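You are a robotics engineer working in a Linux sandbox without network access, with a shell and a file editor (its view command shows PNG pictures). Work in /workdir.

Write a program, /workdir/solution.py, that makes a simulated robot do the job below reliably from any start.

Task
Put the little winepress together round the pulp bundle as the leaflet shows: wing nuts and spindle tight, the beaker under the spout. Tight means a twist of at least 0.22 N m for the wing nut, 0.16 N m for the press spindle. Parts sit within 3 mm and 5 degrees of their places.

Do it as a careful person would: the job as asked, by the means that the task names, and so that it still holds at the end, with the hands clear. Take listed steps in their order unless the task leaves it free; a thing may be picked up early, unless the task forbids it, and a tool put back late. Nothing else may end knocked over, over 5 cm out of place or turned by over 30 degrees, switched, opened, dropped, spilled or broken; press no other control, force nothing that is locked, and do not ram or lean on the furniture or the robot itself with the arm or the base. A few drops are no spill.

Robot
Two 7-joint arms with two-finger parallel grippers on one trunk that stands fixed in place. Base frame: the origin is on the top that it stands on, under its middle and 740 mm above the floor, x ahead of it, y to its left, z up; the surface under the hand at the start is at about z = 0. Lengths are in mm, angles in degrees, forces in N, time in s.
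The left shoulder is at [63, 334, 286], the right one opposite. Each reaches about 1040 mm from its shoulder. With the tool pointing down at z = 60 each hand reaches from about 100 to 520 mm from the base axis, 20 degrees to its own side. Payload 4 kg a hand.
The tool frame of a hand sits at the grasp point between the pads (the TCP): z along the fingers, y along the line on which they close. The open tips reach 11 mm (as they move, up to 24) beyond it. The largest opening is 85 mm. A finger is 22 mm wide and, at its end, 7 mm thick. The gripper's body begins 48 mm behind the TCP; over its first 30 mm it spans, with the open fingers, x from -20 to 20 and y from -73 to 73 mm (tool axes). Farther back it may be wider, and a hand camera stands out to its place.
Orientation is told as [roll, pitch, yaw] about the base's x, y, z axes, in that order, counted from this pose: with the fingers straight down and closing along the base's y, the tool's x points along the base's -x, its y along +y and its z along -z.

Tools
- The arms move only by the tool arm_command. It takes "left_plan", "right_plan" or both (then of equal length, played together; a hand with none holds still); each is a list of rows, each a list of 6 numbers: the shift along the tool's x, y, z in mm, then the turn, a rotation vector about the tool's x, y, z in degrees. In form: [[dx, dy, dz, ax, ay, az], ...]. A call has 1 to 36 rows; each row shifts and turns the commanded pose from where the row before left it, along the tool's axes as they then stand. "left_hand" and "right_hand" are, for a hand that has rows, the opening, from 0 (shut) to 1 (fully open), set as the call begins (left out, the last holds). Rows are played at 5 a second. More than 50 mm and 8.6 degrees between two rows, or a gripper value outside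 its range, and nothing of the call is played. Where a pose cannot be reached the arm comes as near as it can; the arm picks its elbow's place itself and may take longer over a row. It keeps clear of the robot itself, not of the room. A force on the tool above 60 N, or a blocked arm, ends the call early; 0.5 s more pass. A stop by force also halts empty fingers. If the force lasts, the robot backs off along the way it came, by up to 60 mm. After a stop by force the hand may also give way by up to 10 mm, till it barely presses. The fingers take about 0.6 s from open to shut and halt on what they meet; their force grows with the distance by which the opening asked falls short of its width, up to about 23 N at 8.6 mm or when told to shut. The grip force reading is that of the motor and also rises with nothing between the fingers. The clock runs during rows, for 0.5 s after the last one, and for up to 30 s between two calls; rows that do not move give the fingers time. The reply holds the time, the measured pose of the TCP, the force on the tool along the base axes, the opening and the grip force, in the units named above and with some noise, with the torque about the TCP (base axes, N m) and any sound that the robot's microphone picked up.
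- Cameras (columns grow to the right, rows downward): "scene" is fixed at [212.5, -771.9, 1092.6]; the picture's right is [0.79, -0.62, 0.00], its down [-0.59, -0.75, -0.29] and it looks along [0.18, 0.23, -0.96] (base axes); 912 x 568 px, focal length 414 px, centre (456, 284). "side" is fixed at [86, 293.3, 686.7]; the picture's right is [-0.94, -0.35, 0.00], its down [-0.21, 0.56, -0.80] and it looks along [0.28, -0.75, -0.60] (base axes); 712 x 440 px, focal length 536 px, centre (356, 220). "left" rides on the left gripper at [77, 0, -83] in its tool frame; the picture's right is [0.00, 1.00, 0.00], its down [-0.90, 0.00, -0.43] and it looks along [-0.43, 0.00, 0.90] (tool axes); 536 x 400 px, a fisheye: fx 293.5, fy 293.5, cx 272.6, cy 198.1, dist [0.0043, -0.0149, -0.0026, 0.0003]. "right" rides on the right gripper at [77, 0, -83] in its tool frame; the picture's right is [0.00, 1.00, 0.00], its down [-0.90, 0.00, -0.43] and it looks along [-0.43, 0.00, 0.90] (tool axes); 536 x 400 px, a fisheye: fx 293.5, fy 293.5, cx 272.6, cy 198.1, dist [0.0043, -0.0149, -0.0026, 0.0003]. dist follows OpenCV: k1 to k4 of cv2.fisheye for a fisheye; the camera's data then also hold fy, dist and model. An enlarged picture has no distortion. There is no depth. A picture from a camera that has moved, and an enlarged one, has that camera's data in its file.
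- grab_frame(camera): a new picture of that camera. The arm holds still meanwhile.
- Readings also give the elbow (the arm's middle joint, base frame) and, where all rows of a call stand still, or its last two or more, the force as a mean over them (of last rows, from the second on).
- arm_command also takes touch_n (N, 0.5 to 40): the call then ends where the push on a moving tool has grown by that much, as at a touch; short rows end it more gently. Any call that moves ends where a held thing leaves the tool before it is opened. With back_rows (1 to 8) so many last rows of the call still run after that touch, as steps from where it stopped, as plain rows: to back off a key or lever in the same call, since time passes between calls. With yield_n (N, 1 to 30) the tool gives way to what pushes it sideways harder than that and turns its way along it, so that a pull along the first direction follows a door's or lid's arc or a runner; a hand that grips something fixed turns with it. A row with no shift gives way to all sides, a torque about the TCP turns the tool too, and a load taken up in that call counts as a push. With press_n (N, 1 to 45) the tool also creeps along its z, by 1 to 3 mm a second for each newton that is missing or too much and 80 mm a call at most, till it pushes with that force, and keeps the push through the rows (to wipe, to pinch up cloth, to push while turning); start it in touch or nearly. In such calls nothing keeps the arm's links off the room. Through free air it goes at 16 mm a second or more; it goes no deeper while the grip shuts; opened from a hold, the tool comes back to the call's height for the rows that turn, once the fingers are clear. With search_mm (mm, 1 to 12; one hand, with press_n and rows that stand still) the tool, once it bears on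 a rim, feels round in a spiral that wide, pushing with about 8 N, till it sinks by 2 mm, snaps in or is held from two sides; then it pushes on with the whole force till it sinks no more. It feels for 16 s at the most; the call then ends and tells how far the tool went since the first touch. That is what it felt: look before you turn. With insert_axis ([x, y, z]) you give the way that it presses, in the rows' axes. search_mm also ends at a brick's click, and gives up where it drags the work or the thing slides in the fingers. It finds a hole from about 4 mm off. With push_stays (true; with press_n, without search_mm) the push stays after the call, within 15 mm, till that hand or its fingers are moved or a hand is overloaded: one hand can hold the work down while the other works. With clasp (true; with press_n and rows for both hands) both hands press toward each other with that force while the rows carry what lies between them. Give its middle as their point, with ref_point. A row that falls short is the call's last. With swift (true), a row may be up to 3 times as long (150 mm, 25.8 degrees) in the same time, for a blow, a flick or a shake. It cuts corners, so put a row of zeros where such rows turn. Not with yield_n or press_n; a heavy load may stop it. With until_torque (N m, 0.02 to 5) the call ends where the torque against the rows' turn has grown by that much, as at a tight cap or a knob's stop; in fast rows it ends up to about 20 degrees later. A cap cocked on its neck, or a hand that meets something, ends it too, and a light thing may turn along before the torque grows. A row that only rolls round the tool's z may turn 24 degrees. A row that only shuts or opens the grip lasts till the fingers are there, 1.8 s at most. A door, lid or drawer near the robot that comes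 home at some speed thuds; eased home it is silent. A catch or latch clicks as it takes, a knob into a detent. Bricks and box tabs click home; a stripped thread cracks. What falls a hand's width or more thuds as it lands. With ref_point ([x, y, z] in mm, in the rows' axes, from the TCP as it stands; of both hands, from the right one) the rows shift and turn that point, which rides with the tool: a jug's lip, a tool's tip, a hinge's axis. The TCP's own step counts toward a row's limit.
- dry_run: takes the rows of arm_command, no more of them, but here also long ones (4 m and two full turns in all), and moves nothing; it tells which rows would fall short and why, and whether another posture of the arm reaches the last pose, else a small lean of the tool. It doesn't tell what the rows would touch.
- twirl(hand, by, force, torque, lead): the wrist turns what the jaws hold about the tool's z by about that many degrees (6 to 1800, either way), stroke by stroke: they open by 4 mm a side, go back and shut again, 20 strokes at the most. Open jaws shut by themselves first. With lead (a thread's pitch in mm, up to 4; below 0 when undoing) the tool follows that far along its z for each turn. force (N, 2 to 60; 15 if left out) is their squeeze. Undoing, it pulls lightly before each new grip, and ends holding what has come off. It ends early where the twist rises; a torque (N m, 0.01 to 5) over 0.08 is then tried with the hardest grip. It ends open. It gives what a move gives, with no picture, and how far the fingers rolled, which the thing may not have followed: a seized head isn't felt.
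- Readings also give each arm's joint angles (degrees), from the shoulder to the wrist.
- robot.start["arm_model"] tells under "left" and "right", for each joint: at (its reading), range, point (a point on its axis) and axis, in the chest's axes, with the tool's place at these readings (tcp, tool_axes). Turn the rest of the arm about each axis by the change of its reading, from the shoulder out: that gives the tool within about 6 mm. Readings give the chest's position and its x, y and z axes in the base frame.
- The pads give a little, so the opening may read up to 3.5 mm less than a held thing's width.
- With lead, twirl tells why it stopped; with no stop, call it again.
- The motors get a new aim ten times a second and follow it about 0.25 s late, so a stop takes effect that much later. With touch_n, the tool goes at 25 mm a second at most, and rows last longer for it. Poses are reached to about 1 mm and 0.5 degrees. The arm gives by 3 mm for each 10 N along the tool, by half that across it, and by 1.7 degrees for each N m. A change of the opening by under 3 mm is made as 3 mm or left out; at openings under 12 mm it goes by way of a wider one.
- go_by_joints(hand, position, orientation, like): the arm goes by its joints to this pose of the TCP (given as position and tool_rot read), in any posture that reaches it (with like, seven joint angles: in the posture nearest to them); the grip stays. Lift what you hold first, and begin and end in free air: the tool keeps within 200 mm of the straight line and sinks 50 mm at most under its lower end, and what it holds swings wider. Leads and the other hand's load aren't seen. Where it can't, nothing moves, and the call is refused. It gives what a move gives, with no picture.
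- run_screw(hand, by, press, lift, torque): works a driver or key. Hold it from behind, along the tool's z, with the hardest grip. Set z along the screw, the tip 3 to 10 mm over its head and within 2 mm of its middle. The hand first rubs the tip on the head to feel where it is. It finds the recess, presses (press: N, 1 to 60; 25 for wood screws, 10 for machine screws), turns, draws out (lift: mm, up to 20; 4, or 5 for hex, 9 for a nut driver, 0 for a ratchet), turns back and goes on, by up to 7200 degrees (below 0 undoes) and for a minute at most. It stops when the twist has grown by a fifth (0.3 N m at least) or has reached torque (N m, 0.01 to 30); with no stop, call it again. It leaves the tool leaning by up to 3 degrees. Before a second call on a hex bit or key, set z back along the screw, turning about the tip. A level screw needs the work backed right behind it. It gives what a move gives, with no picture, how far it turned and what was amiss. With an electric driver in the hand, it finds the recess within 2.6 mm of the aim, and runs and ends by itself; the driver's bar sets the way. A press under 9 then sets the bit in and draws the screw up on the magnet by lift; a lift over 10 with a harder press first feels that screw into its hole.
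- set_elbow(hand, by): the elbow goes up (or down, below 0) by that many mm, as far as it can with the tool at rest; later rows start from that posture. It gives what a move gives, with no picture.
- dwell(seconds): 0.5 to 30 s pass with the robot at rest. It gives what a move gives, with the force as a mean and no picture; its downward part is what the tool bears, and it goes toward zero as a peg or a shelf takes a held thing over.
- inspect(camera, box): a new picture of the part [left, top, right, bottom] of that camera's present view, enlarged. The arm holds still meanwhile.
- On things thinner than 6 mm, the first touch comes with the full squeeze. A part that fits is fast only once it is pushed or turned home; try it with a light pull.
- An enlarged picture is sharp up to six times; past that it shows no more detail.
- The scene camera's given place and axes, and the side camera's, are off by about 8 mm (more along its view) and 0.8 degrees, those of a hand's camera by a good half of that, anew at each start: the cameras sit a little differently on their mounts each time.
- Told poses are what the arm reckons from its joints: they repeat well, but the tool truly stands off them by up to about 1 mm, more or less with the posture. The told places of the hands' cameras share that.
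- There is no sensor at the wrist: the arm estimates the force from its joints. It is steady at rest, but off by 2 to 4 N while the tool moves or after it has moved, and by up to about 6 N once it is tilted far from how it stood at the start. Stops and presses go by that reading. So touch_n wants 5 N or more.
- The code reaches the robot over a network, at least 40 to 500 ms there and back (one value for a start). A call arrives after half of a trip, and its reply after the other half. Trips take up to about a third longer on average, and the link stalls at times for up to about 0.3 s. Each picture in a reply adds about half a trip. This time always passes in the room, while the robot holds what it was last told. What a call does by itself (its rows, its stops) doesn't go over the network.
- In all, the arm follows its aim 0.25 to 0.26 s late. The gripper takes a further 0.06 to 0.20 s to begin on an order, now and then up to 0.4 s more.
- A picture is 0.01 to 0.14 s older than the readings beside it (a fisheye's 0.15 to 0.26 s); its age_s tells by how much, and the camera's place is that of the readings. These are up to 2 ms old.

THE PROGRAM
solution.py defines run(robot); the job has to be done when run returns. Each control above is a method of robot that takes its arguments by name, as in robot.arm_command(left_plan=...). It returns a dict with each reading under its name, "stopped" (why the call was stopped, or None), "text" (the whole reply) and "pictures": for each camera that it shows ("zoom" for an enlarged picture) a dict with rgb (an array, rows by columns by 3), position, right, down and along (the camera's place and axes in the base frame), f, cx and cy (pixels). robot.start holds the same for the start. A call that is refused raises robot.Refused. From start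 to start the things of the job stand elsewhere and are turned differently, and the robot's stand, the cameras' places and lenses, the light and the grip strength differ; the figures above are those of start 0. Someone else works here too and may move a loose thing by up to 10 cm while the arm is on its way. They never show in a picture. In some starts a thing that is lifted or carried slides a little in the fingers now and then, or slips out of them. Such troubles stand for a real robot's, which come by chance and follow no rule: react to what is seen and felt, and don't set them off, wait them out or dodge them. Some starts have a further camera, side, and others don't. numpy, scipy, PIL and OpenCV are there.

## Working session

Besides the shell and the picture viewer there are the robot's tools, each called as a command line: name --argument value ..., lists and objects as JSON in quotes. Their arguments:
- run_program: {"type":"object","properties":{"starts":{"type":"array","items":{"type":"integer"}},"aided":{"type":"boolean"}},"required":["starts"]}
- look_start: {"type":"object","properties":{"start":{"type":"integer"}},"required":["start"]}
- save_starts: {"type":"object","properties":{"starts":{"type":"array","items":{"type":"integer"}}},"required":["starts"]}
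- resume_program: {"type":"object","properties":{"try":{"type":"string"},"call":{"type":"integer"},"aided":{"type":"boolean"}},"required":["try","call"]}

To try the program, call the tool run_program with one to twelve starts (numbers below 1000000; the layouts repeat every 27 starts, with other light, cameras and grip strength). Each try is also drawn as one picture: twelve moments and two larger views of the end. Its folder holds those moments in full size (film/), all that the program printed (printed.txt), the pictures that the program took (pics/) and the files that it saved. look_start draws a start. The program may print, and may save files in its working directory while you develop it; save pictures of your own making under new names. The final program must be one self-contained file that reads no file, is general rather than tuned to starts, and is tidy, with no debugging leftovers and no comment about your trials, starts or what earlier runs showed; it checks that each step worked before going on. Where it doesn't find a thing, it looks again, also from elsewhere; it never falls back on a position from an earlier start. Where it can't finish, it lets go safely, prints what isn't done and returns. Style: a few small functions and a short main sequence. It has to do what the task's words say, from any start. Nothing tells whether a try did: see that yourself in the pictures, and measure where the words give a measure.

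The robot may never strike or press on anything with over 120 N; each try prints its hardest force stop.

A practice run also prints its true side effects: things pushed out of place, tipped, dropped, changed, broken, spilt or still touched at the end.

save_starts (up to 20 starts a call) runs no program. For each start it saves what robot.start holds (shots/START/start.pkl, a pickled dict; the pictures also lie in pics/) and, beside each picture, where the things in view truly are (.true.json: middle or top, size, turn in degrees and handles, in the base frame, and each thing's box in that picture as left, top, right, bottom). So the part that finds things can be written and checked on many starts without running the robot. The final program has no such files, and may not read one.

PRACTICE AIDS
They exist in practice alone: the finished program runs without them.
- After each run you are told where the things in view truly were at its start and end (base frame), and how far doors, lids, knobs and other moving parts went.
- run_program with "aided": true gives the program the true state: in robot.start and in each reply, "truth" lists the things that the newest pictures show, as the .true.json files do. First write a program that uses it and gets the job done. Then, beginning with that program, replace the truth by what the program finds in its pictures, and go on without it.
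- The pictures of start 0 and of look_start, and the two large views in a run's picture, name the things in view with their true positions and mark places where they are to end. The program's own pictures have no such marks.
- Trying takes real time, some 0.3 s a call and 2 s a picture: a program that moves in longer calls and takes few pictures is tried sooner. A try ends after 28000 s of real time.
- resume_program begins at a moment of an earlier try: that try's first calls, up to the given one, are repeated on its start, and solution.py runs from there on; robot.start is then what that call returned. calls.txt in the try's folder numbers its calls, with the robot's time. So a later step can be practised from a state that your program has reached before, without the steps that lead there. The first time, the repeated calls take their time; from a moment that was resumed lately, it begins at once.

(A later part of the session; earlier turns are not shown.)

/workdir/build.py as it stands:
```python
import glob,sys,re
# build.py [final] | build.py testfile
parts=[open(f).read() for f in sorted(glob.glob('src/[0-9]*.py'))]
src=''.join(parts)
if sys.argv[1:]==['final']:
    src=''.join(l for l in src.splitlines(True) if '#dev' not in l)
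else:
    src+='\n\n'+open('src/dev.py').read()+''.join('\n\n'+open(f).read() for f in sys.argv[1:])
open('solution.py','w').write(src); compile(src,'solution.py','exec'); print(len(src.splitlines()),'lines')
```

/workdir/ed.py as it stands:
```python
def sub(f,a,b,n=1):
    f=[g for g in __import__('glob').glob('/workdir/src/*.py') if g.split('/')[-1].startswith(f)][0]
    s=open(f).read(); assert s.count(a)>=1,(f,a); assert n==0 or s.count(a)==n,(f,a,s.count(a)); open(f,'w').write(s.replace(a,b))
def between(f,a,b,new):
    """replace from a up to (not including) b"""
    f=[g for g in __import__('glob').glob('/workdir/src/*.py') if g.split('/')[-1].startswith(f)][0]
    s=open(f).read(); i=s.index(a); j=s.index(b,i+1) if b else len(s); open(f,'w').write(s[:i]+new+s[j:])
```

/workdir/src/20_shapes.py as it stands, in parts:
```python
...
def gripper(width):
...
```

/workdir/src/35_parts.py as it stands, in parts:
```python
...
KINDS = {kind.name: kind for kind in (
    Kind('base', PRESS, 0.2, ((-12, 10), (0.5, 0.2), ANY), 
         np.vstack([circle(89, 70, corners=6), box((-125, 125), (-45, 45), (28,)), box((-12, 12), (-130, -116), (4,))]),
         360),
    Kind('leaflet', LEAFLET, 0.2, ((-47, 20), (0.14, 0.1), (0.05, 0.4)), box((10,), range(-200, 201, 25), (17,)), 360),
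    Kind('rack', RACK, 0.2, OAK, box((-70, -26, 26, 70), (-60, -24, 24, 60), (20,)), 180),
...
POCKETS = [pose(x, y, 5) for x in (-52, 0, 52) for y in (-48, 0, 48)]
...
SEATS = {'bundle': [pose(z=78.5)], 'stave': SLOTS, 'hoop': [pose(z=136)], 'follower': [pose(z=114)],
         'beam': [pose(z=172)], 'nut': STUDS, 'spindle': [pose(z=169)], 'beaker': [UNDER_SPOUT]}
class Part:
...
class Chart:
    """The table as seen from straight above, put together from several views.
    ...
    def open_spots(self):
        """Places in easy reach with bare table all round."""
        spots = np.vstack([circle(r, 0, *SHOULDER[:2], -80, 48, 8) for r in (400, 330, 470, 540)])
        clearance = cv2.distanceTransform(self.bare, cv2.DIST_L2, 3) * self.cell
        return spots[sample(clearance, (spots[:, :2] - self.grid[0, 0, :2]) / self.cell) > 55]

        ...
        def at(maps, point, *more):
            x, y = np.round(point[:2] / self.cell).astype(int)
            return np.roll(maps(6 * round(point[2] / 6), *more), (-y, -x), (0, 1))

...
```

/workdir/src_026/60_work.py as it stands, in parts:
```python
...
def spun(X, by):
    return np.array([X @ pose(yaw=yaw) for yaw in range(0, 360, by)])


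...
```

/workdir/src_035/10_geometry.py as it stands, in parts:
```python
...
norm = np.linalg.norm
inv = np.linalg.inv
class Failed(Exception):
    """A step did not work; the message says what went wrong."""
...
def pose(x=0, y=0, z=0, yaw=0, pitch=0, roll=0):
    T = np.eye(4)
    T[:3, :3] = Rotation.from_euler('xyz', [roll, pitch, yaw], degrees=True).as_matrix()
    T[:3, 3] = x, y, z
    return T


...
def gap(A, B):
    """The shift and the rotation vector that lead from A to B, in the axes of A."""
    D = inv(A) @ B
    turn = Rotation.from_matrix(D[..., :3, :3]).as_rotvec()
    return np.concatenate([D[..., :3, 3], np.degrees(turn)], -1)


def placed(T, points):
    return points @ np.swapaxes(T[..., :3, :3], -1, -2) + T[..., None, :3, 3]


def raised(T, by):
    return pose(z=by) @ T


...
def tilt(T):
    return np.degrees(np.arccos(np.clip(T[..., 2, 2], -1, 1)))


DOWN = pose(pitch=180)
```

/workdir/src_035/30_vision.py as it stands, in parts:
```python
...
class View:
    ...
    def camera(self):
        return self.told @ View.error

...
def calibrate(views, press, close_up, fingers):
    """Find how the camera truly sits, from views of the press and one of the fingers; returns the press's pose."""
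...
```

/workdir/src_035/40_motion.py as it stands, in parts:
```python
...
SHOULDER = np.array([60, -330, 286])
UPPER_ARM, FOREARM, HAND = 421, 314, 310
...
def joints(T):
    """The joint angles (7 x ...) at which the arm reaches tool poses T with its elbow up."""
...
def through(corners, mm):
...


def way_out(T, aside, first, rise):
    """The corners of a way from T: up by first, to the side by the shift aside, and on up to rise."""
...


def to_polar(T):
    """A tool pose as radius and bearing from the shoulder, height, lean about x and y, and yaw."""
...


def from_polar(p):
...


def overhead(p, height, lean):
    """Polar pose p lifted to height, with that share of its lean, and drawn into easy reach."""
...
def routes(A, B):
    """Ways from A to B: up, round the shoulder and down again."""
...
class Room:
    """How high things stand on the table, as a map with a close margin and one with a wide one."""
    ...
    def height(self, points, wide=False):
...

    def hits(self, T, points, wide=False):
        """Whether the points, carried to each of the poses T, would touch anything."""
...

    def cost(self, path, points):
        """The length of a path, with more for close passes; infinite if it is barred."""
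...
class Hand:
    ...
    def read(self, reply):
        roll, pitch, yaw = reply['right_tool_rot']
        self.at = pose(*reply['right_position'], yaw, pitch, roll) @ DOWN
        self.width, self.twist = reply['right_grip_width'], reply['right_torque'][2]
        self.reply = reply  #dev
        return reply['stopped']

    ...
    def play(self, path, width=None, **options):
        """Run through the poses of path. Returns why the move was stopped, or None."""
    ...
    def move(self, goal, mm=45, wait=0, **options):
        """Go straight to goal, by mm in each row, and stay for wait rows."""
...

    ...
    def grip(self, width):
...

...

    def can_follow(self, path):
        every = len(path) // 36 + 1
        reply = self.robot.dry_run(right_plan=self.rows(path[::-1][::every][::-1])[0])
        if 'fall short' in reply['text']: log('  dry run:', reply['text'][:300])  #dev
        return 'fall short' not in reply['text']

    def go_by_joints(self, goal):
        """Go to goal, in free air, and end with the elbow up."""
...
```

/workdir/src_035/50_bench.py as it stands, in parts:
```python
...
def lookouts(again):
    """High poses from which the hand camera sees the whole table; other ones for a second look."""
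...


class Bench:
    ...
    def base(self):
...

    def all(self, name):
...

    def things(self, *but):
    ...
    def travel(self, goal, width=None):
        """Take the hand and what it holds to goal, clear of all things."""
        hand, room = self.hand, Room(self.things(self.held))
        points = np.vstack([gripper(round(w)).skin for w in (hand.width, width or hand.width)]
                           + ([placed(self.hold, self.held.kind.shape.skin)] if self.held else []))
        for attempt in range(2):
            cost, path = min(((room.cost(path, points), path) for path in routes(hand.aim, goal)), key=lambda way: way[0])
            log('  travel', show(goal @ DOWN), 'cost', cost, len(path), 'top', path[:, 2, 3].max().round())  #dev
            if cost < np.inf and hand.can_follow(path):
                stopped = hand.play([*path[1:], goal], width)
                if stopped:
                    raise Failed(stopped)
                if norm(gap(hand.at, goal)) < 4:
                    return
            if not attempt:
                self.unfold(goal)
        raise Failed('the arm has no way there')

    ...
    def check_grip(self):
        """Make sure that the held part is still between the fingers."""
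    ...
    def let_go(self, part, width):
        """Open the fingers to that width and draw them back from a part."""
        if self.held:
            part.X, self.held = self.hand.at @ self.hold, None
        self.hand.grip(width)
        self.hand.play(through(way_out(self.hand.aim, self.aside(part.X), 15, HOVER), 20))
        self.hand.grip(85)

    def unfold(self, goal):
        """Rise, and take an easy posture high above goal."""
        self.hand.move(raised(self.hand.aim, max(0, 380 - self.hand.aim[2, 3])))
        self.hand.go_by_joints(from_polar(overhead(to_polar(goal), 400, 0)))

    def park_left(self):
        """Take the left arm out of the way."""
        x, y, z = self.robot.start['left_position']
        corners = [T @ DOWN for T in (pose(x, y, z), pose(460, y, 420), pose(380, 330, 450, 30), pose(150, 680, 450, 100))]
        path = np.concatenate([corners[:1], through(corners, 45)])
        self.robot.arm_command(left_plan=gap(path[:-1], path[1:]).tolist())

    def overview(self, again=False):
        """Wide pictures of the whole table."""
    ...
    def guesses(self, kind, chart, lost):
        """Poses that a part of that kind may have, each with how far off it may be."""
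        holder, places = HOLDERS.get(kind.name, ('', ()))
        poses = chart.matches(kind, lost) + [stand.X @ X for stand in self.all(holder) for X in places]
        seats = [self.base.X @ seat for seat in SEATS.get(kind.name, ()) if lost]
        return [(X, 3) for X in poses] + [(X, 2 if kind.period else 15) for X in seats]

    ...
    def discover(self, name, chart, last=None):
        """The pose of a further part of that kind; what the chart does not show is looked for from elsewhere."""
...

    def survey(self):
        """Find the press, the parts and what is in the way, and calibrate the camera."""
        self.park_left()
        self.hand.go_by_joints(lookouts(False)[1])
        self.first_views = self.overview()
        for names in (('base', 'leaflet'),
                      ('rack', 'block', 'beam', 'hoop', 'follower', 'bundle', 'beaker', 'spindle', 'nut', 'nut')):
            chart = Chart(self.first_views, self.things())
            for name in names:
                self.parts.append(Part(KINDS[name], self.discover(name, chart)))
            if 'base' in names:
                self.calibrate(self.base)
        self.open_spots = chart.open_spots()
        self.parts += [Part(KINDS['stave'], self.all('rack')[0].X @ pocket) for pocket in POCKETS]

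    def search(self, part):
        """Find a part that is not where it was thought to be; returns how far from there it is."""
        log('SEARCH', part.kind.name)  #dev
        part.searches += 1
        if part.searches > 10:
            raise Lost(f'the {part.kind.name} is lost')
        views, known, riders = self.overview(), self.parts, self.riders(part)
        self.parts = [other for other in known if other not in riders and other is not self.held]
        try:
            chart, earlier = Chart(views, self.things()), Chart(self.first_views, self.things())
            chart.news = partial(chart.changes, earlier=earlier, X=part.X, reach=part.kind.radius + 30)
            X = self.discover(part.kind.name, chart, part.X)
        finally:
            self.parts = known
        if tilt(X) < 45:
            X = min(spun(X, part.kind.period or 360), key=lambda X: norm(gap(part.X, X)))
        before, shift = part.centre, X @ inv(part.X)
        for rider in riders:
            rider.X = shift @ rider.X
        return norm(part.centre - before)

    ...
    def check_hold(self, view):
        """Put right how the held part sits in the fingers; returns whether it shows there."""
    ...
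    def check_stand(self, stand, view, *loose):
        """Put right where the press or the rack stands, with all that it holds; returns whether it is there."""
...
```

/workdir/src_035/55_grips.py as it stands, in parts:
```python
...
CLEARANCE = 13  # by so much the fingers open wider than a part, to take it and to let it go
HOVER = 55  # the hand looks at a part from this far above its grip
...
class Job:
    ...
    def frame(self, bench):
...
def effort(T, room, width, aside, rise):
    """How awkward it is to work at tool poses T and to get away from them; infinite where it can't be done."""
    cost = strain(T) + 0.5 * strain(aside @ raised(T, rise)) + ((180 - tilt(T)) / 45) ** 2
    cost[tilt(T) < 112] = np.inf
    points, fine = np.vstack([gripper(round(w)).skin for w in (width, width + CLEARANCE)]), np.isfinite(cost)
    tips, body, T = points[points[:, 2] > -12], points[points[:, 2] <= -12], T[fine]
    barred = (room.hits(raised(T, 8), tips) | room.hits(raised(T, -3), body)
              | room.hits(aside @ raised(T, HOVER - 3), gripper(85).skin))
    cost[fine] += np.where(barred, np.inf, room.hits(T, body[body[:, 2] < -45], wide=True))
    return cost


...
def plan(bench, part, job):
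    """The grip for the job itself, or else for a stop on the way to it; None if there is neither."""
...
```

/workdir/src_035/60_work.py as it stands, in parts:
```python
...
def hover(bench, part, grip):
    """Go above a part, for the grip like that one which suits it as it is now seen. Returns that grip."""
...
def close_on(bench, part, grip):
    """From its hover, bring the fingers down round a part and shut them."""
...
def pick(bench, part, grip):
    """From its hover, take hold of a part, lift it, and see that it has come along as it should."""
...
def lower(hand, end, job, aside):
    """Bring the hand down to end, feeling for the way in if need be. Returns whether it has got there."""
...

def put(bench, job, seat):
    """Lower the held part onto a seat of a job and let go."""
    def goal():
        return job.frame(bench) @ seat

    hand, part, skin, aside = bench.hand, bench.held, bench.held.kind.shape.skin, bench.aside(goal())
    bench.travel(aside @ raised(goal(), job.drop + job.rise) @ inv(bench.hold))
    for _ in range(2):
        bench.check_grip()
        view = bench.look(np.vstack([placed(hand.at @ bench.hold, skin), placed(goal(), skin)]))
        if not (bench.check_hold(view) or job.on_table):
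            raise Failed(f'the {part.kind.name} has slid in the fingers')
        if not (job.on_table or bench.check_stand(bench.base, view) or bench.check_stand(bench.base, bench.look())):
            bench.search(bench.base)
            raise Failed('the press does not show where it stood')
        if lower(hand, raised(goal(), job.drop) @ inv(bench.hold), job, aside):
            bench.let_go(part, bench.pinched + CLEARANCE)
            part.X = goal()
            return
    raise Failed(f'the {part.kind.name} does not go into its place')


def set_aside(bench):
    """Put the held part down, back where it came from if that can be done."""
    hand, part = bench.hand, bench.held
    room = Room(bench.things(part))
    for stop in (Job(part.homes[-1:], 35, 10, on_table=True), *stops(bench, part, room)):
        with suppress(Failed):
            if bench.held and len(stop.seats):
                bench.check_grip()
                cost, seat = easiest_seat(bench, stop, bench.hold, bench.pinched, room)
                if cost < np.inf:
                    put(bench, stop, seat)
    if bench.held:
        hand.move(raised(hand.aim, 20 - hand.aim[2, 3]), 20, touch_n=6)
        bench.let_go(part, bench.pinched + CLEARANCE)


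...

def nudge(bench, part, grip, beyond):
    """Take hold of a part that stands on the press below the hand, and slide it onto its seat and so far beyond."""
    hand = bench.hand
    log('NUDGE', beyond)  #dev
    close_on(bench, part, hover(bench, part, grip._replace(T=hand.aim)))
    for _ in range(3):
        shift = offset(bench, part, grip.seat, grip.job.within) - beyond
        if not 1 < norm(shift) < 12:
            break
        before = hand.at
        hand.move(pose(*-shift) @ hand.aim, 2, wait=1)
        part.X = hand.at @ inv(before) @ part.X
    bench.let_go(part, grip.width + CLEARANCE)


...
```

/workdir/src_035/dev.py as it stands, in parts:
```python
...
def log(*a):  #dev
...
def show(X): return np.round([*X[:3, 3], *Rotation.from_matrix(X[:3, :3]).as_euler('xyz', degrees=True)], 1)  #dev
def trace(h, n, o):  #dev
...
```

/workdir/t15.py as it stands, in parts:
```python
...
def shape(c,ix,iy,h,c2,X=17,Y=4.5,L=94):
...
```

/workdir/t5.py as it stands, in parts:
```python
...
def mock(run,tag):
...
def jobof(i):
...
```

```bash
cd /workdir && python3 - <<'E'
exec(open('ed.py').read())
# the base's twin
sub('50',"""        seats = [self.base.X @ seat for seat in SEATS.get(kind.name, ()) if lost]
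""","""        if kind.name == 'base':
            poses = np.concatenate([spun(X, 180) for X in poses[:2]])  # only the spout tells its front from its back
        seats = [self.base.X @ seat for seat in SEATS.get(kind.name, ()) if lost]
""")
between('50',"    def survey(self):","    def search(self, part):",'''    def take_stock(self, again):
        """Find the press, the parts and what is in the way, and calibrate the camera."""
        self.parts, self.first_views = [], self.overview(again)
        for names in (('base', 'leaflet'),
                      ('rack', 'block', 'beam', 'hoop', 'follower', 'bundle', 'beaker', 'spindle', 'nut', 'nut')):
            chart = Chart(self.first_views, self.things())
            for name in names:
                self.parts.append(Part(KINDS[name], self.discover(name, chart)))
            if 'base' in names:
                self.calibrate(self.base)
        self.open_spots = chart.open_spots()
        self.parts += [Part(KINDS['stave'], self.all('rack')[0].X @ pocket) for pocket in POCKETS]

    def survey(self):
        """Clear the view and take stock; if that fails, once more from elsewhere."""
        self.park_left()
        self.hand.go_by_joints(lookouts(False)[1])
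        try:
            self.take_stock(again=False)
        except Failed:
            self.take_stock(again=True)

''')
between('50',"    def unfold(self, goal):","    def park_left",'''    def unfold(self, goal):
        """Rise, and take an easy posture high above goal, or else on the hand's own side."""
        self.hand.move(raised(self.hand.aim, max(0, 380 - self.hand.aim[2, 3])))
        _, swing, *_, yaw = to_polar(self.hand.aim)
        for polar in (overhead(to_polar(goal), 400, 0), (310, swing, 400, 0, 0, yaw)):
            with suppress(Failed):
                return self.hand.go_by_joints(from_polar(polar))

''')
sub('50',"""        self.hand.grip(width)
        self.hand.play(through(way_out(self.hand.aim, self.aside(part.X), 15, HOVER), 20))
""","""        self.hand.grip(width)
        back = self.hand.aim @ pose(z=-22 * (tilt(self.hand.aim) < 140))  # leaning fingers may be under a handle
        self.hand.play(through([self.hand.aim, *way_out(back, self.aside(part.X), 15, HOVER)], 20))
""")
sub('50',"""        for attempt in range(2):
            cost, path""","""        hand.lift_elbow()
        for attempt in range(2):
            cost, path""")
sub('50',"""                if norm(gap(hand.at, goal)) < 4:
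                    return
""","""                if norm(gap(hand.at, goal)) < 4:
                    return hand.lift_elbow()
""")
sub('40',"""        self.width, self.twist = reply['right_grip_width'], reply['right_torque'][2]
""","""        self.width, self.twist, self.elbow = reply['right_grip_width'], reply['right_torque'][2], reply['right_elbow'][2]
""")
sub('40',"""    def can_follow(self, path):""",'''    def lift_elbow(self):
        """Bring the elbow back up if it has sunk to one side."""
        sunk = SHOULDER[2] + UPPER_ARM * np.cos(np.radians(joints(self.at)[1])) - self.elbow
        if sunk > 60:
            with suppress(self.robot.Refused):
                self.read(self.robot.set_elbow(hand='right', by=round(sunk)))
            log('ELBOW', round(sunk), self.elbow); trace(self, 0, 'elbow')  #dev

    def can_follow(self, path):''')
sub('55',"""    cost[fine] += np.where(barred, np.inf, room.hits(T, body[body[:, 2] < -45], wide=True))
""","""    arm = np.linspace(SHOULDER, (T @ pose(z=-HAND))[:, :3, 3], 16)[5:]
    close = room.hits(T, body[body[:, 2] < -45], wide=True) + 2 * (arm[..., 2] - 55 < room.height(arm, True)).any(0)
    cost[fine] += np.where(barred, np.inf, close)
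""")
between('60',"def put(bench, job, seat):","def set_aside",'''def line_up(bench, job, seat, aside):
    """Hover over a seat of a job until a look finds the held part there. Returns the tool pose to let it go at."""
    def end():
        return raised(job.frame(bench) @ seat, job.drop) @ inv(bench.hold)

    hand, kind = bench.hand, bench.held.kind
    for look in range(4):
        if look and norm(gap(hand.at, aside @ raised(end(), job.rise))) < 8:
            return end()
        bench.travel(aside @ raised(end(), job.rise))
        bench.check_grip()
        view = bench.look(np.vstack([placed(T @ bench.hold, kind.shape.skin) for T in (hand.at, end())]))
        if not (bench.check_hold(view) or job.on_table):
            break
        if not (job.on_table or bench.check_stand(bench.base, view) or bench.check_stand(bench.base, bench.look())):
            bench.search(bench.base)
    raise Failed(f'the {kind.name} has slid in the fingers')


def put(bench, job, seat):
    """Lower the held part onto a seat of a job and let go."""
    part, aside = bench.held, bench.aside(job.frame(bench) @ seat)
    for _ in range(2):
        if lower(bench.hand, line_up(bench, job, seat, aside), job, aside):
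            bench.let_go(part, bench.pinched + CLEARANCE)
            part.X = job.frame(bench) @ seat
            return
    raise Failed(f'the {part.kind.name} does not go into its place')


''')
E
grep -n "def close_on" -A10 src/60_work.py
```

```text
47:def close_on(bench, part, grip):
48-    """From its hover, bring the fingers down round a part and shut them."""
49-    hand, aside = bench.hand, bench.aside(part.X)
50-    hand.grip(grip.width + CLEARANCE)
51-    hand.play(through(way_out(inv(aside) @ raised(hand.aim, -HOVER), aside, 15, HOVER)[::-1], 10), touch_n=10)
52-    if hand.at[2, 3] > grip.T[2, 3] + 5 or abs(hand.grip(0) - grip.width) > 4:
53-        bench.let_go(part, grip.width + CLEARANCE)
54-        raise Failed(f'the fingers missed the {part.kind.name}')
55-
56-
57-def pick(bench, part, grip):
```

```bash
cd /workdir && python3 - <<'E'
exec(open('ed.py').read())
between('60',"def line_up(bench, job, seat, aside):","def set_aside",'''def line_up(bench, job, seat):
    """Hover over a seat of a job until a look finds the held part right above it."""
    def above():
        X = job.frame(bench) @ seat
        return bench.aside(X) @ raised(X, job.drop + job.rise) @ inv(bench.hold)

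    kind = bench.held.kind
    for _ in range(3):
        bench.travel(above())
        bench.check_grip()
        places = bench.hand.at @ bench.hold, job.frame(bench) @ seat
        view = bench.look(np.vstack([placed(X, kind.shape.skin) for X in places]))
        if not (bench.check_hold(view) or job.on_table):
            break
        seen = job.on_table or bench.check_stand(bench.base, view) or bench.check_stand(bench.base, bench.look())
        if not seen and bench.search(bench.base) < 8:
            raise Failed('the press does not show clearly')
        if norm(gap(bench.hand.at, above())) < 8:
            return
    raise Failed(f'the {kind.name} has slid in the fingers')


def put(bench, job, seat):
    """Lower the held part onto a seat of a job and let go."""
    part = bench.held
    for _ in range(2):
        line_up(bench, job, seat)
        X = job.frame(bench) @ seat
        if lower(bench.hand, raised(X, job.drop) @ inv(bench.hold), job, bench.aside(X)):
            bench.let_go(part, bench.pinched + CLEARANCE)
            part.X = X
            return
    raise Failed(f'the {part.kind.name} does not go into its place')


''')
sub('60',"""    hand, aside = bench.hand, bench.aside(part.X)
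    close_on(bench, part, grip)
""","""    hand, aside = bench.hand, bench.aside(part.X)
    if not close_on(bench, part, grip):
        bench.search(part)
        raise Failed(f'the fingers missed the {part.kind.name}')
""")
between('60',"def close_on(bench, part, grip):","def pick(",'''def close_on(bench, part, grip):
    """From its hover, bring the fingers down round a part and shut them. If they miss it, they go back."""
    hand, aside = bench.hand, bench.aside(part.X)
    hand.grip(grip.width + CLEARANCE)
    hand.play(through(way_out(inv(aside) @ raised(hand.aim, -HOVER), aside, 15, HOVER)[::-1], 10), touch_n=10)
    caught = hand.at[2, 3] < grip.T[2, 3] + 5 and abs(hand.grip(0) - grip.width) < 4
    if not caught:
        bench.let_go(part, grip.width + CLEARANCE)
    return caught


''')
sub('60',"""    close_on(bench, part, hover(bench, part, grip._replace(T=hand.aim)))
""","""    if not close_on(bench, part, hover(bench, part, grip._replace(T=hand.aim))):
        return
""")
sub('60',"""            with suppress(Failed):
                nudge(bench, part, grip, beyond)
""","""            nudge(bench, part, grip, beyond)
""")
E
cat > t34.py <<'E'
exec(open('t5.py').read().split("if __name__")[0])
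b=mock('035_start94','survey'); A=pose(400,-500,250,90)@DOWN; r=Room(b.things())
print(min((r.cost(p,gripper(85).skin),len(p)) for p in routes(A,A)))
print(len(through([A,A,raised(A,15)],20)))
for i,tag in ((1,'survey'),(6,'beam0'),(8,'tightnut1')):
  for run in ('035_start102','033_start71','033_start89'):
    b=mock(run,tag); n,job=jobof(i)
    for p in b.all(n):
        t=time.time(); g=plan(b,p,job); print(run,n,round(g.cost,2),show(g.seat),round(time.time()-t,1))
E
python3 t34.py; grep -h "fingers missed" runs/03[0135]_*/log.txt | sort | uniq -c
```

```text
(np.int64(1), 1)
2
035_start102 bundle 0.0 [  0.    0.   78.5   0.    0.  150. ] 0.2
033_start71 bundle 0.51 [  0.    0.   78.5   0.    0.  165. ] 0.1
033_start89 bundle 1.07 [  0.    0.   78.5   0.    0.  -15. ] 0.1
035_start102 nut 5.2 [ 134.9 -928.1    0.     0.     0.    90. ] 0.4
035_start102 nut 3.07 [ 134.9 -928.1    0.     0.     0.   -90. ] 0.3
033_start71 nut 2.73 [ 598.5 -714.3    0.     0.     0.   150. ] 0.4
033_start71 nut 2.59 [  42.3 -674.9    0.     0.     0.   180. ] 0.4
033_start89 nut 3.32 [ 472.8 -700.8    0.     0.     0.   150. ] 0.3
033_start89 nut 3.22 [ 574.8 -557.5    0.     0.     0.   180. ] 0.3
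035_start102 spindle 0.74 [ 164.6 -910.9   11.    90.     0.   -60. ] 1.7
033_start71 spindle 0.08 [ 615.7 -684.6   11.    90.     0.   -30. ] 1.3
033_start89 spindle 3.55 [   0.    0.  169.    0.    0. -120.] 0.1
      1 GAVE UP the fingers missed the bundle
      1 TROUBLE the fingers missed the beaker
      2 TROUBLE the fingers missed the beam
     10 TROUBLE the fingers missed the bundle
      1 TROUBLE the fingers missed the nut
      4 TROUBLE the fingers missed the spindle
      1 TROUBLE the fingers missed the stave
```

```bash
cd /workdir && python3 - <<'E'
exec(open('ed.py').read())
sub('60',"""        bench.search(part)
        raise Failed(f'the fingers missed""","""        if len(part.tried) % 3 == 0:  # what was taken for it may be something else
            bench.search(part)
        raise Failed(f'the fingers missed""")
E
python3 build.py && python3 -m pyflakes solution.py 2>/dev/null | head
```

```text
1600 lines
```

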